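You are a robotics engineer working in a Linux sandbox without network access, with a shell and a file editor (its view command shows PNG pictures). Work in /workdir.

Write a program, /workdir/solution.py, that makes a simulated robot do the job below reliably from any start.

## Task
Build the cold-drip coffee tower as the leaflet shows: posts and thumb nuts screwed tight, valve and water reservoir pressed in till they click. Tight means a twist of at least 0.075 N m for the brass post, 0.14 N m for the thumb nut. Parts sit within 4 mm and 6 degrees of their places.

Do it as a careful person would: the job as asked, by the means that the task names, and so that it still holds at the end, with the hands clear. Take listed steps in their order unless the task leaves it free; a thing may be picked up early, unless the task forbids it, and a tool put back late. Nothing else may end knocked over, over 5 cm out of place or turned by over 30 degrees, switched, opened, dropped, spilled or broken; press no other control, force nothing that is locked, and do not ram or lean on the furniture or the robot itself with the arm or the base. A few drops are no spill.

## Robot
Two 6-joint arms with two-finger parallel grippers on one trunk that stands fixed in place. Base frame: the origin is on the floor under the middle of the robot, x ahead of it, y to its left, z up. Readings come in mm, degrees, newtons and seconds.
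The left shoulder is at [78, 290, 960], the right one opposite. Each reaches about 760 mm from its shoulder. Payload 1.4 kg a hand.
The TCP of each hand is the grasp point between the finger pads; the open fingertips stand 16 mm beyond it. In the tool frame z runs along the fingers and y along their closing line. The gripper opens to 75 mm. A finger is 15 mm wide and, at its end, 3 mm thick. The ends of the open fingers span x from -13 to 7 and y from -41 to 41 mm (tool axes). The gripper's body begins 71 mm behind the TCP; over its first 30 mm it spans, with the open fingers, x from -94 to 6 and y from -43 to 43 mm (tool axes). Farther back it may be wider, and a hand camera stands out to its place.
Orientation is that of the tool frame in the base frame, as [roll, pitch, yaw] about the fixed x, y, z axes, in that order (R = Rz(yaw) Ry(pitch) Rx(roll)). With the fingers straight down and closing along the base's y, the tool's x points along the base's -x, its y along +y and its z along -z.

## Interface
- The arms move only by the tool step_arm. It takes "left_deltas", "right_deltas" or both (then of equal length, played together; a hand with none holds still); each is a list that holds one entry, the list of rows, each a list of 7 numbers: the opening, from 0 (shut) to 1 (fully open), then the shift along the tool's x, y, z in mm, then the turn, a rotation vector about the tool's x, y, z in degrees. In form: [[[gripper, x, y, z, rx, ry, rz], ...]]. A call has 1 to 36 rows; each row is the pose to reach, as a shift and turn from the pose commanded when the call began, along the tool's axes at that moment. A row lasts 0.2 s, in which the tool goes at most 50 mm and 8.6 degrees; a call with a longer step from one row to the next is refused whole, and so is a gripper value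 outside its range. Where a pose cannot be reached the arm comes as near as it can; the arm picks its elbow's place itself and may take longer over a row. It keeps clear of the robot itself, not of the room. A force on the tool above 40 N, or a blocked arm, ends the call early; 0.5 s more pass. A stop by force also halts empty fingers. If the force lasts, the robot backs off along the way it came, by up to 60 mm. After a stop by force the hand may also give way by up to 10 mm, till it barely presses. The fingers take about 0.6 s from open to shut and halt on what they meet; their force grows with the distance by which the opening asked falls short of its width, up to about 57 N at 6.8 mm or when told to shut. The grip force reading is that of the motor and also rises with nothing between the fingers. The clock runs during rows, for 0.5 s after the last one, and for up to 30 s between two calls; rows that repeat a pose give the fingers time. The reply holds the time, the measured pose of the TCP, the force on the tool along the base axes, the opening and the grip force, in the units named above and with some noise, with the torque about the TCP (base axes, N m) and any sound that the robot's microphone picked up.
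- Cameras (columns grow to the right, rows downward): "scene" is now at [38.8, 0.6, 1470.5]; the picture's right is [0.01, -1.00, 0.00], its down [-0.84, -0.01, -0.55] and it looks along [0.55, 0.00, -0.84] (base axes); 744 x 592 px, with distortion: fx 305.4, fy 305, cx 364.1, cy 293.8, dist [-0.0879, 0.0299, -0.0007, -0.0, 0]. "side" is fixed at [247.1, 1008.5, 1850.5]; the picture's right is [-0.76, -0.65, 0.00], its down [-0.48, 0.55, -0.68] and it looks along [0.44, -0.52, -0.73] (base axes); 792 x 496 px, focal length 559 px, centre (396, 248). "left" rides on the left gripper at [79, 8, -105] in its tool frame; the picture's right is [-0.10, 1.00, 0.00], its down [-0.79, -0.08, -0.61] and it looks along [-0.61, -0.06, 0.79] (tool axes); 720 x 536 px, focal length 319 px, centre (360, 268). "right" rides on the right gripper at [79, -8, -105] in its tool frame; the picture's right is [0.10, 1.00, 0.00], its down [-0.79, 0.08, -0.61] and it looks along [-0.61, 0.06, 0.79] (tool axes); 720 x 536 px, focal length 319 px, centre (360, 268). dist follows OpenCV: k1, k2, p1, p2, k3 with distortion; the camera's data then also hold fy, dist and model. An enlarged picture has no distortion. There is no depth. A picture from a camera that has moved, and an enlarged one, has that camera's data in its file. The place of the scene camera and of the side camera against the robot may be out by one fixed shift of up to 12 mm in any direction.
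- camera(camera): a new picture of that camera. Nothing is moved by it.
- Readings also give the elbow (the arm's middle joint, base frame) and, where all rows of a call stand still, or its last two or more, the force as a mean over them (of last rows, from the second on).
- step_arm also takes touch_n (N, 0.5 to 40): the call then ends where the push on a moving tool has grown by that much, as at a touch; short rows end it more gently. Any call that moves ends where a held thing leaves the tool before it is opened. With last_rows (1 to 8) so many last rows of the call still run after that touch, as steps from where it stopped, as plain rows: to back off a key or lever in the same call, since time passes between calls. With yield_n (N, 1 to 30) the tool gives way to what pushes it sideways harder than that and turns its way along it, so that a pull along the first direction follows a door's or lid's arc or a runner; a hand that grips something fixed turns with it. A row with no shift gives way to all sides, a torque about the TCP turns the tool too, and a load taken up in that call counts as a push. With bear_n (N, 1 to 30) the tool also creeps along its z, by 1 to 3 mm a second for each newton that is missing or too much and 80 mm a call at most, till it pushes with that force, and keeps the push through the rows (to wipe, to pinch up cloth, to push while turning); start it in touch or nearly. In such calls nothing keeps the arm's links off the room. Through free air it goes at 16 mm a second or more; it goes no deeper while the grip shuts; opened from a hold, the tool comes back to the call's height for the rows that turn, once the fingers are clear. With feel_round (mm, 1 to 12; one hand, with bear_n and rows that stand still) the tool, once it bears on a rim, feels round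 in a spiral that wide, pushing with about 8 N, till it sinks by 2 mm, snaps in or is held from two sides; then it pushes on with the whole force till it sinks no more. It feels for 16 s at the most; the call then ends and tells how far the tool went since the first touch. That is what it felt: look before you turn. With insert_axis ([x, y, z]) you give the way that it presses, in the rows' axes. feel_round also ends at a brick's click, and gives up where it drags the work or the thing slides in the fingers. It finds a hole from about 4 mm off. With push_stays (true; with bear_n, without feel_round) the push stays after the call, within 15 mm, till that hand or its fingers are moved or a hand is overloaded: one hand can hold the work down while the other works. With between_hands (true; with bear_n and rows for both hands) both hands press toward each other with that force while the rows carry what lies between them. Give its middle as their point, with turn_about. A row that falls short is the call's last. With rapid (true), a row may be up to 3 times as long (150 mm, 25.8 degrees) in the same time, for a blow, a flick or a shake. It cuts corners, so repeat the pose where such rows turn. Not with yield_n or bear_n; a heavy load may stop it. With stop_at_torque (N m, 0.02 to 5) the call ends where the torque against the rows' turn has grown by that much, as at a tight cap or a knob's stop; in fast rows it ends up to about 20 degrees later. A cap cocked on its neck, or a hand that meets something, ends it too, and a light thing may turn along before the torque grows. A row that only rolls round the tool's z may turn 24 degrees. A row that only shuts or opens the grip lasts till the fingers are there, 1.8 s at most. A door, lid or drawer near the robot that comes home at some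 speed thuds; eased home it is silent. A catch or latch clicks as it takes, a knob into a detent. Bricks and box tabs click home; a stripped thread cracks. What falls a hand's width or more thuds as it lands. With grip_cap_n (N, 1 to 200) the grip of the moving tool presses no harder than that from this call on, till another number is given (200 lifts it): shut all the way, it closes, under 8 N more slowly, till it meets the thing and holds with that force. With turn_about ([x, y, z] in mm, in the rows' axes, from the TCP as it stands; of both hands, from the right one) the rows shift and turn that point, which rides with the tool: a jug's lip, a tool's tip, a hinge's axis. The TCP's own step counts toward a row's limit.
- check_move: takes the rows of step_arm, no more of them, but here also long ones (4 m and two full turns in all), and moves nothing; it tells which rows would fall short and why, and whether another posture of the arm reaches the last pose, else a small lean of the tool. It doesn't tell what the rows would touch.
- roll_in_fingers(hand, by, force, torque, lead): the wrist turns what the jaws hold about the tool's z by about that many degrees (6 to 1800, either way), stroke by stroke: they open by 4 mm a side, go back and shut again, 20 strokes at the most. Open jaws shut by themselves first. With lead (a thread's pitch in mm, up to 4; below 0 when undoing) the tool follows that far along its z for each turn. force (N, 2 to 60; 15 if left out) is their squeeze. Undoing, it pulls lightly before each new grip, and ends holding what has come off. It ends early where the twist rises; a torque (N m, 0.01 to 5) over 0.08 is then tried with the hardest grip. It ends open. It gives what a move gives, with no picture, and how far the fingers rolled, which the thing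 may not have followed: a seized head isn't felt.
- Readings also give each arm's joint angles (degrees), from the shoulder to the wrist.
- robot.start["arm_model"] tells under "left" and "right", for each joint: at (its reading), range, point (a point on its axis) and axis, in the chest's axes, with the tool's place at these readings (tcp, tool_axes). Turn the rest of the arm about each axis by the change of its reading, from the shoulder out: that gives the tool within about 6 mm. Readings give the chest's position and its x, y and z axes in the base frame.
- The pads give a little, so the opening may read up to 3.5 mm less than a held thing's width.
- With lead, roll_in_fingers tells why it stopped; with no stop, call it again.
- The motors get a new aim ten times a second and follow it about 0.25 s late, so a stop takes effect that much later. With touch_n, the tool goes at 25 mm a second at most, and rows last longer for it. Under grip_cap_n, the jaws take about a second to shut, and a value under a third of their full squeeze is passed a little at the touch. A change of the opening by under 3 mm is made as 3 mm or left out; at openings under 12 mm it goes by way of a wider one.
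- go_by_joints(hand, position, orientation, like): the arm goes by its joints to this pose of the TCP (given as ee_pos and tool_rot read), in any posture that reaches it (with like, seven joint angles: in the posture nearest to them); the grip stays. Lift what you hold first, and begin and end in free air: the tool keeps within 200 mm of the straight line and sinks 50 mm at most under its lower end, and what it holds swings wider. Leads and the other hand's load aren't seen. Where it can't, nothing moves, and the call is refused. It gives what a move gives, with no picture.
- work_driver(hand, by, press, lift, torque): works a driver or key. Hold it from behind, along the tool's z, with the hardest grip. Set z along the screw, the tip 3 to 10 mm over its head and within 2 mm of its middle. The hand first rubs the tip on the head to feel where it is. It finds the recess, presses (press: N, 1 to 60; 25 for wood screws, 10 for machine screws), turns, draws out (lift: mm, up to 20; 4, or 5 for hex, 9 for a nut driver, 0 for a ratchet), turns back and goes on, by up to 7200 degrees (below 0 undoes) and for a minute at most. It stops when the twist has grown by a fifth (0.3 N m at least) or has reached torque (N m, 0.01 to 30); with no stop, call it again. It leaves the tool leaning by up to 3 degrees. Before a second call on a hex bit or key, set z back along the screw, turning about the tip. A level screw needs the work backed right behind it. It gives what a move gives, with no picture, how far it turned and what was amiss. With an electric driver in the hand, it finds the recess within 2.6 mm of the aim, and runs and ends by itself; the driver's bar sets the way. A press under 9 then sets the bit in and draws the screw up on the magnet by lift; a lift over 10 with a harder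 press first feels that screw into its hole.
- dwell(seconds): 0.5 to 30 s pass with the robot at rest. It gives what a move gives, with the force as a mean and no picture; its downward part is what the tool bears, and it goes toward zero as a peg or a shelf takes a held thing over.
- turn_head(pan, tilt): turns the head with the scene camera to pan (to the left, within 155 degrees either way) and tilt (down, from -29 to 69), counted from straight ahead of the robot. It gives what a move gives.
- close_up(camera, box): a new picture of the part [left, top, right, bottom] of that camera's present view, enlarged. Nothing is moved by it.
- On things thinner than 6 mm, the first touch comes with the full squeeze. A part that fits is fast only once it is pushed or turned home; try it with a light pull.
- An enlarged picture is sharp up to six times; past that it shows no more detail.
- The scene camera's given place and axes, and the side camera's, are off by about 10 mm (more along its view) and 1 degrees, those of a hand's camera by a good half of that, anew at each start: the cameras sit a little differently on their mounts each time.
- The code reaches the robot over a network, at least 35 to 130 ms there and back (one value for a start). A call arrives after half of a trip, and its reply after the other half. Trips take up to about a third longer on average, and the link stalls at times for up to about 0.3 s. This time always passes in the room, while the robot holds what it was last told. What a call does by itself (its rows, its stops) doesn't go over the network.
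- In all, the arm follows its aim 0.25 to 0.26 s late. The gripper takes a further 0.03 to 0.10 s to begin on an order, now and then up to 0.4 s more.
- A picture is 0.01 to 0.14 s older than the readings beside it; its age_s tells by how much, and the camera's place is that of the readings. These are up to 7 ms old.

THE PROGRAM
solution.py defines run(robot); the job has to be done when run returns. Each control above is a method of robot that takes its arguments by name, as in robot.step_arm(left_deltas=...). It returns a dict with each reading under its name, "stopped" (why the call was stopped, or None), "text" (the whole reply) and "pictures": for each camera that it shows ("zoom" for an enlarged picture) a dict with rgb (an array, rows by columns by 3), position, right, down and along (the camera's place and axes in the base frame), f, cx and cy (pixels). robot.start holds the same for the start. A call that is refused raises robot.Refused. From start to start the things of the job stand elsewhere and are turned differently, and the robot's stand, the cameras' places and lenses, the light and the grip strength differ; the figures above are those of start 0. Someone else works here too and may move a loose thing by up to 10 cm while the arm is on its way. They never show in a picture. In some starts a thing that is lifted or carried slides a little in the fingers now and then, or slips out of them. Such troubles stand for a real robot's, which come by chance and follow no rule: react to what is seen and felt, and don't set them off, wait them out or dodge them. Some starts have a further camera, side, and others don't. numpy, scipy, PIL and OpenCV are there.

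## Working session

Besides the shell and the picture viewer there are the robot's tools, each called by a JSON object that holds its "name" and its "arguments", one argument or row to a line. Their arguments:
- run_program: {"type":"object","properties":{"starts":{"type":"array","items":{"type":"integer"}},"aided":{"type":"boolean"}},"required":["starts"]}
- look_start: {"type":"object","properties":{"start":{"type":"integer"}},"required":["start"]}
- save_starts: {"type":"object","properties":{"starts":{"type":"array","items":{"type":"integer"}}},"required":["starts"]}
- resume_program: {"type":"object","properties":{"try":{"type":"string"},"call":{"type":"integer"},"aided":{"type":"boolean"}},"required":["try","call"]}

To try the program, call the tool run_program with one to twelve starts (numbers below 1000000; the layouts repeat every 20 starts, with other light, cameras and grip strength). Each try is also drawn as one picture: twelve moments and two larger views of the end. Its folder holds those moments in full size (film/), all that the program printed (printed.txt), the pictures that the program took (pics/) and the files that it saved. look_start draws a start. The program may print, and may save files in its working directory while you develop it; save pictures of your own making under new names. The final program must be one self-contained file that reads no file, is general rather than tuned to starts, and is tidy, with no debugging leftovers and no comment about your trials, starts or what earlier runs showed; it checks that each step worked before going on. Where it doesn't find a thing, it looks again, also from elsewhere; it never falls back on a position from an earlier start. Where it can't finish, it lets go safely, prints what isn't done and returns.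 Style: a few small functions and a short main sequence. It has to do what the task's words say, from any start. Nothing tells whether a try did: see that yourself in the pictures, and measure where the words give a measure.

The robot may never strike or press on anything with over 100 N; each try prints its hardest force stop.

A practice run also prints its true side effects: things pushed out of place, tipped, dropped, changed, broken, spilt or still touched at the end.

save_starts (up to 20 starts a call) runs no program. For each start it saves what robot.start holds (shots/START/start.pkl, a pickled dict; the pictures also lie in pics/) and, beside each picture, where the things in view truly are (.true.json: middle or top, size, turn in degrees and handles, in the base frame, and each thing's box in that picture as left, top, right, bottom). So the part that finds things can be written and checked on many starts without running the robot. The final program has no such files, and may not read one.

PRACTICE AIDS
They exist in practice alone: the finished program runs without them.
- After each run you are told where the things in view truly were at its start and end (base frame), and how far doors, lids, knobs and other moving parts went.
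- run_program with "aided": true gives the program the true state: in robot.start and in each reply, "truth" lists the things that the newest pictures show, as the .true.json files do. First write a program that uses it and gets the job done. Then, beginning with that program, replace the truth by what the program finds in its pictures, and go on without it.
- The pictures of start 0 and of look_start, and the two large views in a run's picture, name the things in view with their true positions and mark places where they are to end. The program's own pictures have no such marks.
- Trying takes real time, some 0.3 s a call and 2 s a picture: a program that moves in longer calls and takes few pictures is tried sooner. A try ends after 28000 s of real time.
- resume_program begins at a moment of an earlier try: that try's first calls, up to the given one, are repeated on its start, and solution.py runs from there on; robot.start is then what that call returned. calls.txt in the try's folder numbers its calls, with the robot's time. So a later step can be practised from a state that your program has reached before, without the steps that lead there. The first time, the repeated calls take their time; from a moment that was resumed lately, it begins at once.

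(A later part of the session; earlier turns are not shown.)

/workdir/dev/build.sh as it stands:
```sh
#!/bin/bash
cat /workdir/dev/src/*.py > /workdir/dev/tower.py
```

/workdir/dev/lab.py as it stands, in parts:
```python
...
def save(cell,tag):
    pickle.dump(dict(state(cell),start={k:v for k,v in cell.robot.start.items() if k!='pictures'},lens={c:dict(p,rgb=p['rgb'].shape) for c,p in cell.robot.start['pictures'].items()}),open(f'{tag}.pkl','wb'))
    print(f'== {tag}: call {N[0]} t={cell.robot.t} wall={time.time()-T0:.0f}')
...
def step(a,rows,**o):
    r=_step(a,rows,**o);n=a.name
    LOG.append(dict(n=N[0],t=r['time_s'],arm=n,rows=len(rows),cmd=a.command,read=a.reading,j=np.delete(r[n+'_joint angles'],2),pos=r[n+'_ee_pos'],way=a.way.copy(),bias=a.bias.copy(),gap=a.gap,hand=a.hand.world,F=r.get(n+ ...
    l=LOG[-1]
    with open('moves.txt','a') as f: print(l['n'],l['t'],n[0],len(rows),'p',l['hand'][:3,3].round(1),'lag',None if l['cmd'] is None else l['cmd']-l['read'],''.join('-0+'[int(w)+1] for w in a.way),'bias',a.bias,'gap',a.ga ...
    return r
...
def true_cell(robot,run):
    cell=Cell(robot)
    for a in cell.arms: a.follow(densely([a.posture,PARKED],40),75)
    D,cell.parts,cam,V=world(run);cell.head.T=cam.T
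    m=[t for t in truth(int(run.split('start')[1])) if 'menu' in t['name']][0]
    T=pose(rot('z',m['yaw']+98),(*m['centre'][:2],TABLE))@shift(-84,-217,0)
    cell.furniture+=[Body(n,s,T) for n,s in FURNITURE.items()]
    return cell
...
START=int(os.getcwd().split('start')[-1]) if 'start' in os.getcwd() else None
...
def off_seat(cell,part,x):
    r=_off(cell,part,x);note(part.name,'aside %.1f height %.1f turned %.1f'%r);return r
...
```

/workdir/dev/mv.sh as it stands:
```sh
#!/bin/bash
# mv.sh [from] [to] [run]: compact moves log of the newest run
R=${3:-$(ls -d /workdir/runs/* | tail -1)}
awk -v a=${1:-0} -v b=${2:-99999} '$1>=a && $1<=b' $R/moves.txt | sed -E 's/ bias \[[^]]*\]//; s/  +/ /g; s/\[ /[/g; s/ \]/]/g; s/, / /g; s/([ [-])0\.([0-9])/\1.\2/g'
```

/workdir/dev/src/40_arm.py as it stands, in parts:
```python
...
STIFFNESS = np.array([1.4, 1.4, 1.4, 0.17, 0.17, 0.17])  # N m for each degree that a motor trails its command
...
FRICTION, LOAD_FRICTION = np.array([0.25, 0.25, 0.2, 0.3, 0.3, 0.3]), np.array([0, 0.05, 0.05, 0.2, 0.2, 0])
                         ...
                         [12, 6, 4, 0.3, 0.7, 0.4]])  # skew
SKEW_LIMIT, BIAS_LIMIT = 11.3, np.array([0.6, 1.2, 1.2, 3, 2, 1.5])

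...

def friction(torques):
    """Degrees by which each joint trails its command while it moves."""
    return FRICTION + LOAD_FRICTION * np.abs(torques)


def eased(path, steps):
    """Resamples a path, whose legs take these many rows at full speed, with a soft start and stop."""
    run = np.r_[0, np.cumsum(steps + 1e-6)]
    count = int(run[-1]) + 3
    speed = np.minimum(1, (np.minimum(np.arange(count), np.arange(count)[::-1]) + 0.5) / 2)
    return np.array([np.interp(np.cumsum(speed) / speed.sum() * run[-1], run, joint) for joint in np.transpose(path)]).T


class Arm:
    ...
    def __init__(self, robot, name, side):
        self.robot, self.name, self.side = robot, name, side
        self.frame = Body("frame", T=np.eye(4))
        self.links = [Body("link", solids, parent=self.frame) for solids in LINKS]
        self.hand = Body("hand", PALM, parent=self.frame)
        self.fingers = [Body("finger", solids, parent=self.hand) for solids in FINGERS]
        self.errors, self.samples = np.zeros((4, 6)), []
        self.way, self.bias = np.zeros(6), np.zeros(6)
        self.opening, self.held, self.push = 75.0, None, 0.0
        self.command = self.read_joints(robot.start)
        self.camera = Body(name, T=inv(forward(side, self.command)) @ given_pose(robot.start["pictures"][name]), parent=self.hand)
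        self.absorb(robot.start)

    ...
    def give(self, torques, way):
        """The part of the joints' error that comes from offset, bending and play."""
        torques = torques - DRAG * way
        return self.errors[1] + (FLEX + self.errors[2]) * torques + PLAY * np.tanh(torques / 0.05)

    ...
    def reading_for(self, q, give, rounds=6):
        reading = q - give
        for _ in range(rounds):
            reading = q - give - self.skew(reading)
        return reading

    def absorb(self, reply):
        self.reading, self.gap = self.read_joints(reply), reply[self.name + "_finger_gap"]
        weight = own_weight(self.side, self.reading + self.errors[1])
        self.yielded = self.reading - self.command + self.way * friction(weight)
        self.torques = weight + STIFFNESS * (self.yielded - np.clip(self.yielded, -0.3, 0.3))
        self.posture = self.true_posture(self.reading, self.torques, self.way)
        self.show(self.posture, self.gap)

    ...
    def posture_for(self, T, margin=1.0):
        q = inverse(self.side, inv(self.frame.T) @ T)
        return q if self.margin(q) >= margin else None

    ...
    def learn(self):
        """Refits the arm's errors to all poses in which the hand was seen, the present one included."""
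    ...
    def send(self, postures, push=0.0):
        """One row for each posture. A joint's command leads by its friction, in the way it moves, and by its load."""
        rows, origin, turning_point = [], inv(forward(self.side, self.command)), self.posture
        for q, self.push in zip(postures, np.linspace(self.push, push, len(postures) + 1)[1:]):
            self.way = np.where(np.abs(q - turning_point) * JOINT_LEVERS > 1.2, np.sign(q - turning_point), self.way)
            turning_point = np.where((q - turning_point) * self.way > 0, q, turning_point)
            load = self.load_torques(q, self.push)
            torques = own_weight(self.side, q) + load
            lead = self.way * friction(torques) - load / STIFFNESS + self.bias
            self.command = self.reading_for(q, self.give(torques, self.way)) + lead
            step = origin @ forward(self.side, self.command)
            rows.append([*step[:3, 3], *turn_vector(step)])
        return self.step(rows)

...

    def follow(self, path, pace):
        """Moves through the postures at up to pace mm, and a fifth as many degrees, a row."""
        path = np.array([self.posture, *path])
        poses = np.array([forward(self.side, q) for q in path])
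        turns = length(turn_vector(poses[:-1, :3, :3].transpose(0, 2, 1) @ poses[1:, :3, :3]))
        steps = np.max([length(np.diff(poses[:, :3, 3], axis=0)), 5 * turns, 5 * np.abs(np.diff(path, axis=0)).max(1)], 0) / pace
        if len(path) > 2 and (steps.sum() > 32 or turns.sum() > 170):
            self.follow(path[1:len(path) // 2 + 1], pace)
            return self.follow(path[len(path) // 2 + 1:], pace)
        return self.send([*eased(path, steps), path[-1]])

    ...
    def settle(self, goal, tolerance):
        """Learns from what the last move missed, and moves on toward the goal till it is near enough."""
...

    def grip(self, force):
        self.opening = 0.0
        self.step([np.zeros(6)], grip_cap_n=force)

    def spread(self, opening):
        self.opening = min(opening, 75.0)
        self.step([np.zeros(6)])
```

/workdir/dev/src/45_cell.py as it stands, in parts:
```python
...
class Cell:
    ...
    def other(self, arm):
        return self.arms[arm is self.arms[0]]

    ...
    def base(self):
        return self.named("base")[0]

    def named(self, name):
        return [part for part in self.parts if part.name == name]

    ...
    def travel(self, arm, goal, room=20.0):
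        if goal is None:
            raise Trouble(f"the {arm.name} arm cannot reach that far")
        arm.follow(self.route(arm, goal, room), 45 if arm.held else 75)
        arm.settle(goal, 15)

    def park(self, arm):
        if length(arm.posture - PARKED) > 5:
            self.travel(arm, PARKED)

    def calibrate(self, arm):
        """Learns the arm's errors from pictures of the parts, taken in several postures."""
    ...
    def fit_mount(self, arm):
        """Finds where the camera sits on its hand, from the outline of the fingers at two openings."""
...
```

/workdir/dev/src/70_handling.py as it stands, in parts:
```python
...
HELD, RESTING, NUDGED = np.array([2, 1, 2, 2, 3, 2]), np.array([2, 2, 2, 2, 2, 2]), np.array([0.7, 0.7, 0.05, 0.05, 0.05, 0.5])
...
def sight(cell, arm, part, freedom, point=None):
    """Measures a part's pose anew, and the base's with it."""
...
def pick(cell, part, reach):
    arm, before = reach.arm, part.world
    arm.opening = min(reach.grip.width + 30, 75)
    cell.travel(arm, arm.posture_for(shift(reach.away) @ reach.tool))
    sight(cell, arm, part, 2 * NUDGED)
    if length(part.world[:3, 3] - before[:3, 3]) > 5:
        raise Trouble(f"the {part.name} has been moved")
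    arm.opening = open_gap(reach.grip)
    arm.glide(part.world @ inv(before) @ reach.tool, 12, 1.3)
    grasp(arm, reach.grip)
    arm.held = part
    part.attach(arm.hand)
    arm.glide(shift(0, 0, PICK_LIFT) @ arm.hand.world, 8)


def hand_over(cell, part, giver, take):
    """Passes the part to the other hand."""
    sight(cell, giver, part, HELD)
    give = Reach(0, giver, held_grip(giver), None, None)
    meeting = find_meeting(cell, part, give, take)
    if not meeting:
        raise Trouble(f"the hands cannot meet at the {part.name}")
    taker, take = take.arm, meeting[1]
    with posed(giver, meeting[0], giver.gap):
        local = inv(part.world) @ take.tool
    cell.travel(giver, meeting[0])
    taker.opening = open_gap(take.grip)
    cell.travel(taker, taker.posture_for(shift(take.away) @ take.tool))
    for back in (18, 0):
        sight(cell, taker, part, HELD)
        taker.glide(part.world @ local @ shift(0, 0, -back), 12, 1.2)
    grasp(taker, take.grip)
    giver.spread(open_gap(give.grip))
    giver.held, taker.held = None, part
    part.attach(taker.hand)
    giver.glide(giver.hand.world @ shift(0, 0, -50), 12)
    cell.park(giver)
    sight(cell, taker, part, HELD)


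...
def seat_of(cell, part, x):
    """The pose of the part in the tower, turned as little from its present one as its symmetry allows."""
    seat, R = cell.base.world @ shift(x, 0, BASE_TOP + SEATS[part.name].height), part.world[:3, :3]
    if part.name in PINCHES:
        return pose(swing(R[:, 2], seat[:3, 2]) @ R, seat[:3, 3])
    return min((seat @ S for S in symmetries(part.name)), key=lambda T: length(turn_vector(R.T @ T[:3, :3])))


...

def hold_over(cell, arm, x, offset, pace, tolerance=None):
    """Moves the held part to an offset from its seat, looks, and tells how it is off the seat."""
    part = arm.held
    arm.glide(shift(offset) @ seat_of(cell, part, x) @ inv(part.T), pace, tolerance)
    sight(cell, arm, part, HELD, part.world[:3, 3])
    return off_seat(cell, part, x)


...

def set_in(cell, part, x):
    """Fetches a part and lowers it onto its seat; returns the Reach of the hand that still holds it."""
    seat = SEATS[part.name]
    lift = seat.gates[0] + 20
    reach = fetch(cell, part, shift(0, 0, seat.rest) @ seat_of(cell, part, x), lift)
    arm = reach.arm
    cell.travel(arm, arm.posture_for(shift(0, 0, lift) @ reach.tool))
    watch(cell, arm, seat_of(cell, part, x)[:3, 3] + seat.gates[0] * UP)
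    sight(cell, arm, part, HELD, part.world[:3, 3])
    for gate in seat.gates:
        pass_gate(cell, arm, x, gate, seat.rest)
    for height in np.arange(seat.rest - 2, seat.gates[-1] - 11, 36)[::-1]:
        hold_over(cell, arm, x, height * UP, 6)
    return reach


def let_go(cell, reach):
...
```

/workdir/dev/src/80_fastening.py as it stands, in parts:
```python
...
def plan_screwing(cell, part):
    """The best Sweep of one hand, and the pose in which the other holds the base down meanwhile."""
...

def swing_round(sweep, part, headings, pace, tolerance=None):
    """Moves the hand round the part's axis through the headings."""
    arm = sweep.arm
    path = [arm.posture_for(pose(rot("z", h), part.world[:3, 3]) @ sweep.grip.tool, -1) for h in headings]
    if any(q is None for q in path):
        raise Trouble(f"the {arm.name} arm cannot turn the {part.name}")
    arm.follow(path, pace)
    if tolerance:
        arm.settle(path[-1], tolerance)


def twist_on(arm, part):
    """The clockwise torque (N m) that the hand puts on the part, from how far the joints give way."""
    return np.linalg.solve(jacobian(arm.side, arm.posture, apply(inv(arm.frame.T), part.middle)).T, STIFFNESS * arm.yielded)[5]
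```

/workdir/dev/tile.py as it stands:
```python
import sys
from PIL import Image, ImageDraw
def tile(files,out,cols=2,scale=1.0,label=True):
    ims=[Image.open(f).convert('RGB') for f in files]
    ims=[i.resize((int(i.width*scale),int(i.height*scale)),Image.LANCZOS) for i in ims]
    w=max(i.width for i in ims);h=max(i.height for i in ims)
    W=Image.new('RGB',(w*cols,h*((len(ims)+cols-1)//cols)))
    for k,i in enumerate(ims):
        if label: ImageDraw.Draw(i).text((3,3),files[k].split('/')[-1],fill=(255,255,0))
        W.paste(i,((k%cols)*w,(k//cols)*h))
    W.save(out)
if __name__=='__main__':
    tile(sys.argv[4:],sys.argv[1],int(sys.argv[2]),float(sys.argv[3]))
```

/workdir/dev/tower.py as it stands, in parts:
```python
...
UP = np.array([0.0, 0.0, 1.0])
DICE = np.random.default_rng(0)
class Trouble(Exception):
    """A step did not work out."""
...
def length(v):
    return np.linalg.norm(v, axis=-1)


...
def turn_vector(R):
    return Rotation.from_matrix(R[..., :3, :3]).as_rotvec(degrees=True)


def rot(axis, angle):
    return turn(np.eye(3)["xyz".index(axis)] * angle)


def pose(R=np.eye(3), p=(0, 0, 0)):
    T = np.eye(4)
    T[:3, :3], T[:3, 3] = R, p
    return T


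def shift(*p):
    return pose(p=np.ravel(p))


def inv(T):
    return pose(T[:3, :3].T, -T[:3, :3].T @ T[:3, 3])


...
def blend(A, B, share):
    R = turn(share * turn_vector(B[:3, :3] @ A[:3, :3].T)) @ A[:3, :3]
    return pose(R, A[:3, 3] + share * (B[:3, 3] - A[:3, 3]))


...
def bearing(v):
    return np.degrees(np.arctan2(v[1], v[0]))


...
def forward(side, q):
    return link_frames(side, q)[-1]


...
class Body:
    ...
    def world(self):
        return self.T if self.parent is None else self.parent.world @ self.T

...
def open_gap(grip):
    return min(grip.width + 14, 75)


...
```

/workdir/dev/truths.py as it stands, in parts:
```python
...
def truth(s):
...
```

{"name": "run_program", "arguments": {
  "starts": [13,1,10],
  "aided": true
}}

```text
start 13: the program ran to its end; ended at 161 s after 121 calls; force stops 0; side effects: dt base is still touched; picture: runs/016_start13/film.png
truly, at the start (base frame, mm): drip tower base middle [662.0, -70.0, 755.0], turned -94.0 degrees; wide-holed shelf middle [549.0, -66.0, 746.0], turned -94.0 degrees; narrow-holed shelf middle [436.0, -28.0, 746.0], turned 83.0 degrees; coffee flask middle [494.0, 214.0, 777.0], turned 16.0 degrees; amber brewing chamber middle [542.0, 93.0, 773.0], turned -98.0 degrees; steel filter middle [441.0, -201.0, 759.0], turned 112.0 degrees; drip spreader middle [450.0, 109.0, 749.0], turned 80.0 degrees; reservoir cover middle [589.0, 177.0, 754.0], turned -71.0 degrees; brass post middle [604.0, -310.0, 876.0], turned -89.0 degrees; thumb nut middle [529.0, -301.0, 776.0], turned -89.0 degrees; brass post middle [605.0, -375.0, 876.0], turned -89.0 degrees; thumb nut middle [530.0, -366.0, 776.0], turned -89.0 degrees; drip valve middle [366.0, -211.0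, 756.0], turned -77.0 degrees; water reservoir middle [593.0, -220.0, 792.0], turned -89.0 degrees; menu stand middle [468.0, 520.0, 1006.0], turned -102.0 degrees; parts block middle [569.0, -290.0, 757.0], turned -89.0 degrees
truly, at the end (base frame, mm): drip tower base middle [662.0, -70.0, 755.0], turned -94.0 degrees; wide-holed shelf middle [549.0, -66.0, 746.0], turned -94.0 degrees; narrow-holed shelf middle [436.0, -28.0, 746.0], turned 83.0 degrees; coffee flask middle [494.0, 214.0, 777.0], turned 16.0 degrees; amber brewing chamber middle [542.0, 93.0, 773.0], turned -98.0 degrees; steel filter middle [441.0, -201.0, 759.0], turned 112.0 degrees; drip spreader middle [450.0, 109.0, 749.0], turned 80.0 degrees; reservoir cover middle [589.0, 177.0, 754.0], turned -71.0 degrees; brass post middle [667.0, 5.0, 876.0], turned -59.0 degrees; thumb nut middle [529.0, -301.0, 776.0], turned -89.0 degrees; brass post middle [605.0, -375.0, 876.0], turned -89.0 degrees; thumb nut middle [530.0, -366.0, 776.0], turned -89.0 degrees; drip valve middle [366.0, -211.0, 756.0], turned -77.0 degrees; water reservoir middle [593.0, -220.0, 792.0], turned -89.0 degrees; parts block middle [569.0, -290.0, 757.0], turned -89.0 degrees; leaflet middle [838.0, 59.0, 873.0], turned -92.0 degrees
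== cal: call 36 t=60.7 wall=61
(np.float64(0.13562053273994717), np.float64(6.325903468470983), np.float64(0.24800964884084487))
== stand: call 113 t=141.2 wall=163
Traceback (most recent call last):
  File "/workdir/dev/lab.py", line 70, in run
    try: f(Spy(robot))
         ~^^^^^^^^^^^^
  File "/workdir/dev/exp1.py", line 16, in run
    cell.travel(a,a.posture_for(T@shift(0,0,-50)));sight(cell,a,p,[.3,.3,1,.3,.3,0]);a.glide(pose(rot('z',H[m]),p.world[:3,3])@sw.grip.tool,12,1.5)
                                                   ~~~~~^^^^^^^^^^^^^^^^^^^^^^^^^^^^
  File "/workdir/dev/tower.py", line 1190, in sight
    freedoms = {cell.base: NUDGED, part: freedom * reach / 6}
                                         ~~~~~~~~~~~~~~~~^~~
TypeError: unsupported operand type(s) for /: 'list' and 'int'

start 1: the program ran to its end; ended at 5 s after 2 calls; force stops 0; side effects: none; picture: runs/016_start1/film.png
truly, at the start (base frame, mm): drip tower base middle [531.0, 13.0, 755.0], turned -94.0 degrees; wide-holed shelf middle [425.0, 25.0, 746.0], turned -93.0 degrees; narrow-holed shelf middle [312.0, 40.0, 746.0], turned -107.0 degrees; coffee flask middle [484.0, 310.0, 777.0], turned 1.0 degrees; amber brewing chamber middle [358.0, 214.0, 773.0], turned 158.0 degrees; steel filter middle [270.0, -121.0, 759.0], turned 68.0 degrees; drip spreader middle [548.0, 205.0, 749.0], turned 18.0 degrees; reservoir cover middle [345.0, 306.0, 754.0], turned -22.0 degrees; brass post middle [529.0, -246.0, 876.0], turned -96.0 degrees; thumb nut middle [455.0, -228.0, 776.0], turned -96.0 degrees; brass post middle [522.0, -310.0, 876.0], turned -96.0 degrees; thumb nut middle [448.0, -293.0, 776.0], turned -96.0 degrees; drip valve middle [342.0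, -115.0, 756.0], turned -46.0 degrees; water reservoir middle [528.0, -155.0, 792.0], turned -96.0 degrees; parts block middle [496.0, -222.0, 757.0], turned -96.0 degrees
truly, at the end (base frame, mm): drip tower base middle [531.0, 13.0, 755.0], turned -94.0 degrees; wide-holed shelf middle [425.0, 25.0, 746.0], turned -93.0 degrees; narrow-holed shelf middle [312.0, 40.0, 746.0], turned -107.0 degrees; coffee flask middle [484.0, 310.0, 777.0], turned 1.0 degrees; amber brewing chamber middle [358.0, 214.0, 773.0], turned 158.0 degrees; steel filter middle [270.0, -121.0, 759.0], turned 68.0 degrees; drip spreader middle [548.0, 205.0, 749.0], turned 18.0 degrees; reservoir cover middle [345.0, 306.0, 754.0], turned -22.0 degrees; brass post middle [529.0, -246.0, 876.0], turned -96.0 degrees; thumb nut middle [455.0, -228.0, 776.0], turned -96.0 degrees; brass post middle [522.0, -310.0, 876.0], turned -96.0 degrees; thumb nut middle [448.0, -293.0, 776.0], turned -96.0 degrees; drip valve middle [342.0, -115.0, 756.0], turned -46.0 degrees; water reservoir middle [528.0, -155.0, 792.0], turned -96.0 degrees; menu stand middle [380.0, 611.0, 1006.0], turned -104.0 degrees
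Traceback (most recent call last):
  File "/workdir/dev/lab.py", line 70, in run
    try: f(Spy(robot))
         ~^^^^^^^^^^^^
  File "/workdir/dev/exp1.py", line 4, in run
    cell=true_cell(robot,f'006_start{START}')
  File "/workdir/dev/lab.py", line 62, in true_cell
    m=[t for t in truth(int(run.split('start')[1])) if 'menu' in t['name']][0]
      ~~~~~~~~~~~~~~~~~~~~~~~~~~~~~~~~~~~~~~~~~~~~~~~~~~~~~~~~~~~~~~~~~~~~~^^^
IndexError: list index out of range

start 10: the program ran to its end; ended at 186 s after 163 calls; force stops 0; side effects: dt base is still touched; picture: runs/016_start10/film.png
truly, at the start (base frame, mm): drip tower base middle [640.0, -126.0, 755.0], turned -103.0 degrees; wide-holed shelf middle [502.0, -95.0, 746.0], turned -87.0 degrees; narrow-holed shelf middle [391.0, -98.0, 746.0], turned 80.0 degrees; coffee flask middle [698.0, 104.0, 777.0], turned -93.0 degrees; amber brewing chamber middle [576.0, 163.0, 773.0], turned 67.0 degrees; steel filter middle [431.0, -290.0, 759.0], turned -96.0 degrees; drip spreader middle [485.0, 62.0, 749.0], turned 157.0 degrees; reservoir cover middle [408.0, 124.0, 754.0], turned 0.0 degrees; brass post middle [573.0, -420.0, 876.0], turned -92.0 degrees; thumb nut middle [499.0, -407.0, 776.0], turned -92.0 degrees; brass post middle [571.0, -484.0, 876.0], turned -92.0 degrees; thumb nut middle [496.0, -472.0, 776.0], turned -92.0 degrees; drip valve middle [362.0, -293.0, 756.0], turned 31.0 degrees; water reservoir middle [513.0, -235.0, 769.0], turned -99.0 degrees; menu stand middle [507.0, 449.0, 1006.0], turned -108.0 degrees; parts block middle [539.0, -398.0, 757.0], turned -92.0 degrees
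truly, at the end (base frame, mm): drip tower base middle [640.0, -126.0, 755.0], turned -103.0 degrees; wide-holed shelf middle [502.0, -95.0, 746.0], turned -87.0 degrees; narrow-holed shelf middle [391.0, -98.0, 746.0], turned 80.0 degrees; coffee flask middle [698.0, 104.0, 777.0], turned -93.0 degrees; amber brewing chamber middle [576.0, 163.0, 773.0], turned 67.0 degrees; steel filter middle [431.0, -290.0, 759.0], turned -96.0 degrees; drip spreader middle [485.0, 62.0, 749.0], turned 157.0 degrees; reservoir cover middle [408.0, 124.0, 754.0], turned 0.0 degrees; brass post middle [657.0, -53.0, 876.0], turned -61.0 degrees; thumb nut middle [499.0, -407.0, 776.0], turned -92.0 degrees; brass post middle [571.0, -484.0, 876.0], turned -92.0 degrees; thumb nut middle [496.0, -472.0, 776.0], turned -92.0 degrees; drip valve middle [362.0, -293.0, 756.0], turned 31.0 degrees; water reservoir middle [513.0, -235.0, 769.0], turned -99.0 degrees; leaflet middle [829.0, -55.0, 873.0], turned -99.0 degrees; parts block middle [539.0, -398.0, 757.0], turned -92.0 degrees
== cal: call 36 t=58.5 wall=60
(np.float64(0.40490939647678725), np.float64(6.45378646039444), np.float64(0.16926361967300788))
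== stand: call 156 t=170.4 wall=211
Traceback (most recent call last):
  File "/workdir/dev/lab.py", line 70, in run
    try: f(Spy(robot))
         ~^^^^^^^^^^^^
  File "/workdir/dev/exp1.py", line 16, in run
    cell.travel(a,a.posture_for(T@shift(0,0,-50)));sight(cell,a,p,[.3,.3,1,.3,.3,0]);a.glide(pose(rot('z',H[m]),p.world[:3,3])@sw.grip.tool,12,1.5)
                                                   ~~~~~^^^^^^^^^^^^^^^^^^^^^^^^^^^^
  File "/workdir/dev/tower.py", line 1190, in sight
    freedoms = {cell.base: NUDGED, part: freedom * reach / 6}
                                         ~~~~~~~~~~~~~~~~^~~
TypeError: unsupported operand type(s) for /: 'list' and 'int'
```

```bash
cd /workdir/dev; ./mv.sh 36 125 ../runs/016_start13 | cut -c1-230 | grep -v "^[0-9]* [0-9.]* [lr] " | head -40; grep '##' ../runs/016_start10/moves.txt | cut -d' ' -f4- | tr '\n' ';'
```

```text
39 LOOK .76 ['right' 'scene'] right [.5 -.97 1.01] .12 | base 148,0.74 [.03 -.11 0.] [0. -0. -.07] | post 309,0.82 [-.6 .29 .01] [-0. .03 -0.]
47 LOOK .79 ['right' 'scene' 'left'] left [1.65 -.03 .31] .25 right [1.52 1.95 .24] .21 | base 936,0.71 [-.11 .16 -0.] [-.02 -.03 -.03] | post 175,0.92 [.54 -.05 -.71] [.07 .15 -.13]
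55 LOOK .78 ['right' 'scene' 'left'] left [-.2 .25 .12] .02 right [-1.03 .18 -.82] .10 | base 927,0.69 [-.02 .11 -.01] [-.03 -.03 .03] | post 175,0.89 [-.22 .07 .58] [-.02 -.1 .03]
55 ## post aside 2.6 height 13.0 turned .5
63 LOOK .79 ['right' 'scene' 'left'] left [-.08 -.01 -.01] .02 right [-.27 .3 -.07] .09 | base 936,0.70 [.1 -.07 -.01] [-.03 -.03 -.05] | post 175,0.91 [.06 .07 .29] [-.03 -.08 .05]
63 ## post aside 1.5 height 14.0 turned .2
69 LOOK .79 ['right' 'scene' 'left'] left [.01 .04 -0.] .02 right [-.12 .35 1.05] .10 | base 951,0.71 [.01 -.01 -.01] [-.02 -.03 .01] | post 173,0.91 [.01 .03 .15] [.01 .02 -.01]
69 ## post aside 1.1 height 16.0 turned .1
73 LOOK .80 ['right' 'scene' 'left'] left [-.14 0. .09] .02 right [-.46 .75 .2] .12 | base 915,0.71 [.03 -.01 -.01] [-.02 -.03 -.03] | post 176,0.89 [.13 .05 -.4] [-.02 .33 .04]
73 ## post aside 1.2 height 10.0 turned .1
78 LOOK .79 ['right' 'scene' 'left'] left [.03 .04 -.03] .01 right [-.15 .03 -.99] .16 | base 935,0.70 [.08 -.03 -.01] [-.01 -.02 -.01] | post 173,0.91 [0. -.02 .08] [.01 -.02 -.02]
78 ## post aside .6 height 14.0 turned .1
82 LOOK .80 ['right' 'scene' 'left'] left [-.07 .02 .05] .01 right [.04 .09 .95] .08 | base 917,0.71 [.01 0. -.01] [-.01 -.02 0.] | post 174,0.90 [.14 0. -.18] [-0. .2 0.]
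82 ## post aside 1.1 height 10.0 turned .2
90 LOOK .79 ['right' 'scene' 'left'] left [-0. .05 0.] .01 right [.15 -.14 -.41] .03 | base 925,0.71 [.01 -.01 -.01] [-.01 -.02 -.03] | post 175,0.86 [-.25 -.03 .29] [.01 -.31 -.02]
90 ## post aside 2.4 height 11.7 turned .3
94 LOOK .79 ['right' 'scene' 'left'] left [.03 -.04 -.04] .01 right [.16 .01 .29] .03 | base 954,0.70 [.02 -.01 -.01] [-.01 -.02 .02] | post 173,0.89 [.09 .01 .04] [-0. -.04 .01]
94 ## post aside 1.2 height 15.4 turned .4
102 LOOK .79 ['right' 'scene' 'left'] left [-.04 .05 .04] .01 right [-.18 .06 -.27] .02 | base 932,0.71 [-.01 .01 -.01] [-.01 -.02 -.03] | post 173,0.89 [-.01 0. -.06] [0. .1 -.01]
102 ## post aside 2.9 height 12.1 turned .7
106 LOOK .79 ['right' 'scene' 'left'] left [-.08 .07 .06] .01 right [-.29 -.05 -.2] .07 | base 923,0.71 [.09 .1 -.01] [-.01 -.02 .04] | post 177,0.86 [-.1 .2 .36] [-.06 -.09 .11]
106 ## post aside .1 height 4.3 turned .2
111 LOOK .80 ['right' 'scene' 'left'] left [-2.54 .91 -1.34] .48 right [1.22 -1.66 -.35] .11 | base 568,0.72 [.16 -.03 0.] [.02 .01 .08] | post 556,0.86 [-.01 -.03 2.] [.14 .03 -0.]
111 ## post aside .1 height 6.3 turned .2
116 LOOK .75 ['right' 'scene'] right [-.09 -1.18 .56] .31 | base 1010,0.64 [-.14 .03 -0.] [-.01 .02 .17]
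aside 1.7 height 12.3 turned 0.3;aside 0.3 height 14.7 turned 0.2;aside 5.7 height 11.5 turned 1.5;aside 0.5 height 15.5 turned 0.1;aside 4.5 height 11.6 turned 1.1;aside 1.3 height 15.7 turned 0.0;aside 1.6 height 13.1 turned 0.2;aside 1.5 height 15.1 turned 0.1;aside 5.1 height 11.6 turned 1.1;aside 3.6 height 18.6 turned 0.5;aside 1.7 height 14.8 turned 0.1;aside 2.3 height 11.8 turned 0.5;aside 1.5 height 10.5 turned 0.4;aside 2.0 height 18.2 turned 0.5;aside 0.6 height 15.7 turned 0.1;aside 0.4 height 4.5 turned 0.0;aside 0.4 height 6.5 turned 0.2;
```

```bash
cd /workdir/dev; sed -E 's/  +/ /g; s/\[ /[/g; s/ \]/]/g; s/([ [-])0\.([0-9])/\1.\2/g' ../runs/016_start10/moves.txt | awk '$1>=42 && $1<=135' | grep -v LOOK | sed 's/ gap.*//'
```

```text
42 68.2 r 8 p [571.6 -419.8 867.] lag [.21 -1.4 -.88 -.24 .3 .28] +--+++ bias [-0. .04 -.29 .18 .1 -.05]
43 71.3 r 12 p [653.4 -51.9 864.1] lag [.03 .52 -1.13 -.44 .41 .33] ++-+++ bias [-0. .04 -.29 .18 .1 -.05]
44 75.3 l 14 p [515.8 66.5 910.6] lag [.18 .85 .51 -.57 .3 -.47] +++-+- bias [-.13 .09 -.1 -.08 .02 .06]
48 77.8 r 6 p [656.2 -55.1 844.1] lag [-.19 .4 .1 -1.72 .12 -.16] -++-++ bias [-.09 .06 -.3 .12 .08 -.02]
49 79.0 r 3 p [655.7 -53.8 844.] lag [.3 .38 0. -1.42 -.19 -.36] +++--- bias [-.03 .02 -.22 .09 -.04 -.22]
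50 80.1 r 3 p [653.2 -52.7 841.7] lag [.14 .37 -.1 -.5 -.16 -.19] ++++-- bias [0. -.01 -.22 .19 0. -.16]
51 81.3 r 3 p [654.6 -52.3 843.1] lag [.14 .31 -.17 -1.33 -0. -.09] +++--- bias [-.04 -.03 -.27 .1 .05 -.05]
52 82.5 r 3 p [653.1 -52.5 841.3] lag [.05 .26 -.22 -.36 -.02 .02] ++++-- bias [-.07 -.07 -.32 .24 .13 .06]
55 ## post aside 1.7 height 12.3 turned .3
56 84.6 r 4 p [652.4 -53.4 840.8] lag [-.37 .28 -1.23 -.66 0. -.04] -+-+-- bias [-.07 -.07 -.32 .24 .13 .06]
57 85.8 r 3 p [655.2 -53.2 843.8] lag [-.3 .16 -.87 -1.86 .06 .04] -+---- bias [-.09 -.11 -.36 .06 .19 .14]
60 ## post aside .3 height 14.7 turned .2
61 88.5 r 7 p [658.4 -53.3 840.1] lag [-.17 .87 -.07 -.9 .07 .1] -++--- bias [-.07 -.18 -.23 -.01 .25 .23]
64 ## post aside 5.7 height 11.5 turned 1.5
65 90.8 r 5 p [655.5 -52.7 842.9] lag [.19 -1.83 -.94 -.05 .05 -.04] +--+-- bias [-.07 -.18 -.23 -.01 .25 .23]
66 92.0 r 3 p [656.1 -52.4 846.5] lag [.2 -1.62 -.9 .12 .09 -.03] +--+-- bias [-.07 -.3 -.18 .16 .29 .24]
67 93.1 r 3 p [654.9 -52.6 845.2] lag [.19 -1.61 -.86 -.11 .13 -.02] +--+-- bias [-.06 -.29 -.14 .33 .33 .25]
68 94.3 r 3 p [654.9 -52.6 845.2] lag [.19 -1.6 -.82 -.11 .18 -.01] +--+-- bias [-.06 -.28 -.1 .34 .38 .26]
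69 95.5 r 3 p [654.9 -52.5 845.2] lag [.19 -1.58 -.77 -.1 .24 0.] +--+-- bias [-.06 -.26 -.05 .35 .44 .27]
72 ## post aside .5 height 15.5 turned .1
73 98.2 r 7 p [656.8 -50.8 839.7] lag [.08 .83 .15 -.91 .11 -.03] +++--- bias [-.06 -.26 -.05 .35 .44 .27]
76 ## post aside 4.5 height 11.6 turned 1.1
77 100.5 r 5 p [654.1 -53.1 842.2] lag [-.32 -1.7 -1.19 .38 .08 -.09] ---+-- bias [-.06 -.26 -.05 .35 .44 .27]
78 101.8 r 3 p [653.2 -54.9 842.7] lag [-.26 -1.5 -1.21 -.3 -.05 -.01] ---+-- bias [-.06 -.29 -.18 .56 .42 .25]
79 102.9 r 3 p [655.4 -54.4 845.] lag [-.2 .33 -1.25 -1.06 -.11 0.] -+---- bias [-.04 -.23 -.27 .4 .34 .27]
80 104.1 r 3 p [654.6 -54.6 843.7] lag [-.17 .29 -1.08 -.23 -.19 .01] -+-+-- bias [-.01 -.18 -.34 .54 .27 .28]
81 105.3 r 3 p [655.4 -53.7 844.6] lag [-.19 .26 -.94 -1.48 -.27 .03] -+---- bias [.03 -.17 -.31 .41 .19 .29]
84 ## post aside 1.3 height 15.7 turned .0
85 107.4 r 4 p [655.8 -52.7 844.8] lag [.35 .19 .08 -1.12 .07 -.02] +++--- bias [.03 -.17 -.31 .41 .19 .29]
86 108.6 r 3 p [652.3 -51.8 841.1] lag [.19 .16 -.12 -.27 .13 -.03] ++++-- bias [.06 -.21 -.24 .52 .26 .29]
87 109.8 r 3 p [652.4 -51.5 841.4] lag [.11 .13 -.16 -1.62 .19 .07] +++--- bias [.01 -.24 -.28 .39 .34 .28]
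88 110.9 r 3 p [653. -51.7 842.] lag [-.39 .1 -.21 -1.53 .28 0.] -++--- bias [-.05 -.27 -.33 .29 .41 .33]
89 112.1 r 3 p [653.5 -53.1 841.8] lag [-.29 .06 -.26 -1.54 .36 -0.] -++--- bias [-.09 -.3 -.37 .28 .5 .32]
92 ## post aside 1.6 height 13.1 turned .2
93 114.3 r 4 p [655.3 -53.2 845.1] lag [-.32 .14 -1.1 -1.31 .06 -.03] -+---- bias [-.09 -.3 -.37 .28 .5 .32]
94 115.4 r 3 p [655.4 -53.1 845.2] lag [-.34 .13 -1.08 -1.15 -.09 -.05] -+---- bias [-.08 -.31 -.34 .36 .45 .3]
95 116.6 r 3 p [654.7 -54.7 843.7] lag [-.15 .12 -1.03 -.19 .11 -.07] -+-+-- bias [-.08 -.31 -.31 .47 .34 .28]
96 117.8 r 3 p [653.9 -54.5 842.9] lag [.37 .12 -.98 -.56 .13 -.08] ++-+-- bias [-.01 -.32 -.27 .39 .38 .26]
97 119.0 r 3 p [653.9 -51.6 844.1] lag [.18 .08 -.89 -1.72 .17 -0.] ++---- bias [.04 -.33 -.22 .19 .41 .24]
100 ## post aside 1.5 height 15.1 turned .1
101 121.7 r 7 p [656.7 -49.8 840.4] lag [-.39 .75 .23 -1.34 .07 -.04] -++--- bias [.04 -.33 -.22 .19 .41 .24]
104 ## post aside 5.1 height 11.6 turned 1.1
105 124.1 r 5 p [653.7 -53.3 840.1] lag [-.29 -1.91 -1.27 -.07 .04 -.19] ---+-- bias [.04 -.33 -.22 .19 .41 .24]
106 125.2 r 3 p [653.9 -53.1 843.7] lag [-.33 -1.63 -1.36 -.18 .01 -.24] ---+-- bias [.01 -.42 -.32 .28 .38 .19]
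107 126.4 r 3 p [654. -54.8 842.9] lag [-.24 .21 -1.37 -.49 -.04 -.1] -+-+-- bias [-.03 -.36 -.41 .28 .34 .14]
108 127.6 r 3 p [656. -54.2 845.5] lag [-.17 .21 -1.1 -1.73 .04 -.07] -+---- bias [-.01 -.31 -.48 .16 .3 .16]
109 128.7 r 3 p [657.4 -53.7 847.3] lag [-.12 .2 .22 -1.59 .04 -.05] -++--- bias [.03 -.29 -.4 .11 .31 .19]
112 ## post aside 3.6 height 18.6 turned .5
113 130.8 r 4 p [658. -53.5 848.2] lag [-.14 .19 .17 -1.23 .03 .09] -++--- bias [.03 -.29 -.4 .11 .31 .19]
114 132.0 r 3 p [653.9 -55. 842.] lag [-.09 .2 -.4 -.03 .13 .19] -+++-- bias [.06 -.28 -.25 .29 .31 .28]
115 133.2 r 3 p [653.4 -54.6 842.] lag [-.17 .17 -1.13 -.87 -.01 .2] -+-+-- bias [.1 -.26 -.41 .35 .37 .4]
116 134.3 r 3 p [658. -53.3 848.2] lag [-.09 .21 -.85 -1.29 .02 .28] -+---- bias [.09 -.27 -.37 .04 .33 .47]
117 135.5 r 3 p [655. -54.2 843.8] lag [-.06 .18 .01 -.3 .11 .27] -+++-- bias [.12 -.26 -.23 .22 .32 .56]
120 ## post aside 1.7 height 14.8 turned .1
121 137.7 r 4 p [654. -53.9 842.1] lag [.38 .1 .13 -.73 .04 .09] ++++-- bias [.12 -.26 -.23 .22 .32 .56]
122 138.9 r 3 p [654.6 -51.9 843.5] lag [.25 .06 .17 -1.77 .05 .04] +++--- bias [.13 -.3 -.17 .02 .32 .51]
123 140.0 r 3 p [655.5 -52.2 844.4] lag [-.26 .02 .21 -1.5 .05 .07] -++--- bias [.08 -.34 -.12 .01 .33 .45]
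124 141.2 r 3 p [653.3 -53.4 841.1] lag [-.3 -.01 -.1 -.33 -.04 .06] -+++-- bias [.04 -.38 -.07 .12 .34 .43]
125 142.4 r 3 p [653.1 -54.5 840.6] lag [-.22 -.03 -1.14 -.71 .02 -.06] -+-+-- bias [.01 -.41 -.18 .13 .3 .41]
128 ## post aside 2.3 height 11.8 turned .5
129 145.0 r 6 p [655.6 -53. 839.4] lag [-.22 .81 .27 -2.19 .1 -.03] -++--- bias [.01 -.41 -.18 .13 .3 .41]
132 ## post aside 1.5 height 10.5 turned .4
133 147.1 r 4 p [653.1 -53.2 840.9] lag [.37 -1.95 -.19 -.09 .33 -.01] +-++-- bias [.01 -.41 -.18 .13 .3 .41]
134 148.3 r 3 p [653.1 -51.7 847.4] lag [.07 -1.45 -.95 -.87 .38 -.05] +--++- bias [.05 -.49 -.28 .23 .46 .36]
135 149.5 r 3 p [656.5 -50.6 850.9] lag [-.43 .44 -.91 -1.08 -.18 -0.] -+---- bias [-.04 -.33 -.22 -.03 .3 .32]
```

```bash
cd /workdir/dev; ls ../runs/016_start13/v011[01]*; python tile.py /workdir/pics/a.png 3 0.8 ../runs/016_start13/v0111*; ls -t /workdir/pics | head -3
```

```text
../runs/016_start13/v0111l2.jpg
../runs/016_start13/v0111r0.jpg
../runs/016_start13/v0111s1.jpg
a.png
b.png
all1.png
```

View /workdir/pics/a.png

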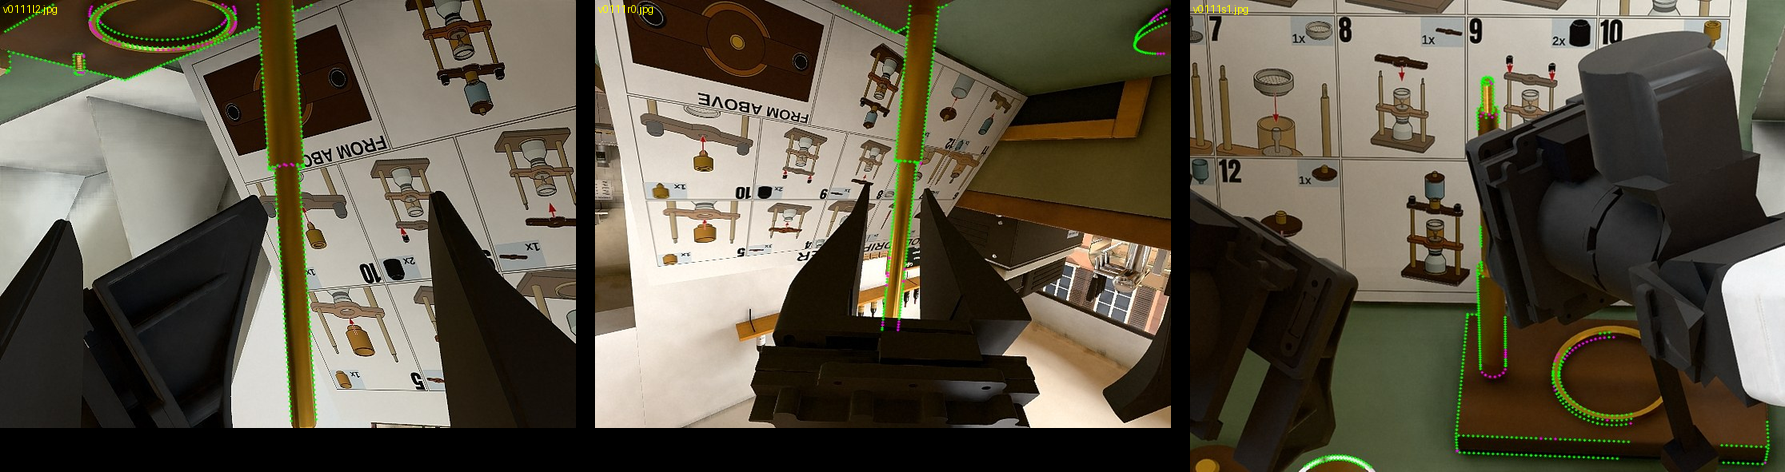

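```bash
cd /workdir/dev; export OMP_NUM_THREADS=1 OPENBLAS_NUM_THREADS=1
python - <<'E'
s=open('src/40_arm.py').read()
s=s.replace("self.way, self.bias = np.zeros(6), np.zeros(6)\n        self.opening","self.way, self.sag, self.drag = np.zeros(6), np.array([0, -0.2, -0.35, 0, 0, 0]), np.zeros(6)\n        self.opening")
s=s.replace("self.yielded = self.reading - self.command + self.way * friction(weight)","self.yielded = self.reading - self.command + self.lead(weight)")
s=s.replace("lead = self.way * friction(torques) - load / STIFFNESS + self.bias\n            self.command = self.reading_for(q, self.give(torques, self.way)) + lead","self.command = self.reading_for(q, self.give(torques, self.way)) + self.lead(torques) - load / STIFFNESS")
s=s.replace("JOINT_LEVERS > 1.2","JOINT_LEVERS > 0.8")
s=s.replace('''    def absorb(''','''    def lead(self, torques):
        """Degrees by which each joint's command has to be ahead of it, in the way that it moves."""
        return self.sag + self.way * (FRICTION + LOAD_FRICTION * np.abs(torques) + self.drag)

    def absorb(''')
s=s.replace('''def friction(torques):
    """Degrees by which each joint trails its command while it moves."""
    return FRICTION + LOAD_FRICTION * np.abs(torques)


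''','')
s=s.replace("SKEW_LIMIT, BIAS_LIMIT = 11.3, np.array([0.6, 1.2, 1.2, 3, 2, 1.5])","SKEW_LIMIT = 11.3")
a=s.index("    def follow(");b=s.index("    def grip(")
s=s[:a]+'''    def follow(self, path, pace, free=False):
        """Moves through the postures at up to pace mm, and a fifth as many degrees, a row.

        A move in free air teaches the arm how far its joints trail.
        """
        path = np.array([self.posture, *path])
        poses = np.array([forward(self.side, q) for q in path])
        turns = length(turn_vector(poses[:-1, :3, :3].transpose(0, 2, 1) @ poses[1:, :3, :3]))
        steps = np.max([length(np.diff(poses[:, :3, 3], axis=0)), 5 * turns, 5 * np.abs(np.diff(path, axis=0)).max(1)], 0) / pace
        if len(path) > 2 and (steps.sum() > 32 or turns.sum() > 170):
            self.follow(path[1:len(path) // 2 + 1], pace)
            return self.follow(path[len(path) // 2 + 1:], pace, free)
        self.send([*eased(path, steps), path[-1]])
        miss = np.clip(path[-1] - self.posture, -0.6, 0.6)
        telling = free & (((self.posture - path[0]) * self.way > 0.1) | (miss * self.way > 0))
        self.sag = np.clip(self.sag + 0.25 * miss * telling, -1.2, 1.2)
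        self.drag = np.clip(self.drag + 0.25 * miss * telling * self.way, -0.5, 0.8)

    def glide(self, T, pace, free=False):
        """Moves the tool straight to a pose."""
        start = self.hand.world
        count = int(max(length(T[:3, 3] - start[:3, 3]) / 8, length(turn_vector(inv(start) @ T)) / 4)) + 1
        path = [self.posture_for(blend(start, T, (k + 1) / count), -1) for k in range(count)]
        if any(q is None for q in path):
            raise Trouble(f"the {self.name} arm cannot reach that far")
        self.follow(path, pace, free)

    def home_in(self, T, pace):
        """Glides to a pose in free air, and corrects what that missed."""
        for _ in range(3):
            self.glide(T, pace, free=True)
            if length((T - self.hand.world)[:3, 3]) < 1.6:
                return

'''+s[b:]
open('src/40_arm.py','w').write(s)
s=open('src/45_cell.py').read()
s=s.replace('''45 if arm.held else 75)
        arm.settle(goal, 15)
''','''45 if arm.held else 75, free=True)
''')
open('src/45_cell.py','w').write(s)
s=open('src/70_handling.py').read()
s=s.replace("arm.glide(part.world @ inv(before) @ reach.tool, 12, 1.3)","tool = part.world @ inv(before) @ reach.tool\n    arm.glide(shift(reach.away / 2) @ tool, 15, free=True)\n    arm.home_in(tool, 10)")
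s=s.replace("taker.glide(part.world @ local @ shift(0, 0, -back), 12, 1.2)","taker.home_in(part.world @ local @ shift(0, 0, -back), 12)")
s=s.replace("part: freedom * reach / 6}","part: np.multiply(freedom, reach / 6)}")
a=s.index("def hold_over(");b=s.index("def set_in(")
s=s[:a]+'''def hold_over(cell, arm, x, offset, pace, free):
    """Moves the held part to an offset from its seat."""
    arm.glide(shift(offset) @ seat_of(cell, arm.held, x) @ inv(arm.held.T), pace, free)


def pass_gate(cell, arm, x, gate, rest):
    """Lowers the held part through a gate, lining it up on the way; where it catches, lifts it and tries again."""
    part = arm.held
    for attempt in range(14):
        aim = np.r_[DICE.normal(0, 0.08 * attempt, 2), 0]
        for height in (18, 12, 7, 3.5):
            hold_over(cell, arm, x, aim + (gate + height) * UP, 6, True)
            if height == 12:
                sight(cell, arm, part, HELD, part.world[:3, 3])
        if off_seat(cell, part, x)[0] < 1.6 + 0.2 * attempt:
            hold_over(cell, arm, x, aim + max(gate - 9, rest - 1.5) * UP, 3, False)
            sight(cell, arm, part, HELD, part.world[:3, 3])
            aside, height, turned = off_seat(cell, part, x)
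            if height < max(gate - 4, (gate + rest) / 2) and aside < 3 and turned < 4:
                return
    raise Trouble(f"the {part.name} does not go in")


'''+s[b:]
s=s.replace('''    for height in np.arange(seat.rest - 2, seat.gates[-1] - 11, 36)[::-1]:
        hold_over(cell, arm, x, height * UP, 6)
''','''    for height in np.arange(seat.rest - 1.5, seat.gates[-1] - 9, 36)[::-1]:
        hold_over(cell, arm, x, height * UP, 6, False)
        sight(cell, arm, part, HELD, part.world[:3, 3])
''')
open('src/70_handling.py','w').write(s)
s=open('src/80_fastening.py').read()
s=s.replace("pace, tolerance=None):","pace, free):").replace('''    arm.follow(path, pace)
    if tolerance:
        arm.settle(path[-1], tolerance)
''','''    arm.follow(path, pace, free)
''')
open('src/80_fastening.py','w').write(s)
s=open('lab.py').read()
s=s.replace("bias=a.bias.copy(),","").replace("'bias',a.bias,","'bias',np.r_[a.sag,a.drag],")
s=s.replace('''    m=[t for t in truth(int(run.split('start')[1])) if 'menu' in t['name']][0]''','''    m=([t for t in truth(int(run.split('start')[1])) if 'menu' in t['name']]+[dict(centre=[380,611],yaw=-104)])[0]''')
open('lab.py','w').write(s)
E
./build.sh; cat > exp1.py <<'E'
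from lab import *
@guarded
def run(robot):
    cell=true_cell(robot,f'006_start{START}')
    for a in cell.arms: cell.fit_mount(a);cell.calibrate(a);cell.park(a)
    save(cell,'cal')
    p=cell.named('post')[0];x=-75
    reach=set_in(cell,p,x);let_go(cell,reach)
    for a in cell.arms: cell.park(a)
    save(cell,'stand')
    sw,hold=plan_screwing(cell,p);a=sw.arm;h=cell.other(a)
    h.opening=0;cell.travel(h,h.posture_for(shift(0,0,30)@hold));sight(cell,h,cell.base,NUDGED)
    h.glide(shift(0,0,5)@hold,10,True);q=h.posture_for(hold);h.follow([q],4);h.send([q]*8,12)
    a.opening=open_gap(sw.grip);H=sw.headings;m=len(H)//2
    T=pose(rot('z',H[m]),p.world[:3,3])@sw.grip.tool
    cell.travel(a,a.posture_for(T@shift(0,0,-50)));sight(cell,a,p,[.3,.3,.1,.3,.3,0]);a.home_in(pose(rot('z',H[m]),p.world[:3,3])@sw.grip.tool,12)
    for hs in (H[m:],H[m:][::-1],H[:m][::-1]):
        swing_round(sw,p,hs,50,True);sight(cell,a,p,[.1,.1,.1,.1,.1,0]);a.learn()
    save(cell,'ready');print(H[[0,-1]],sw.grip.width)
    for k in range(15):
        a.grip(15)
        swing_round(sw,p,H[:m+1],45,False);t1=twist_on(a,p);swing_round(sw,p,H[m:],45,False);t2=twist_on(a,p)
        a.spread(open_gap(sw.grip));swing_round(sw,p,H[::-1],70,True);sight(cell,a,p,[.1,.1,1,.1,.1,0],p.world[:3,3])
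        t=min((t for t in robot.truth if t['name']=='brass post'),key=lambda t:length(t['centre']-p.middle))
        print(k,'tw %.2f %.2f'%(t1,t2),'h %.1f'%off_seat(cell,p,x)[1],cell.base.T[:2,3].round(1),'%.1f'%bearing(cell.base.T[:3,0]),t['centre'][2],t['yaw'])
    save(cell,'turned')
E
```

```text
(no output)
```

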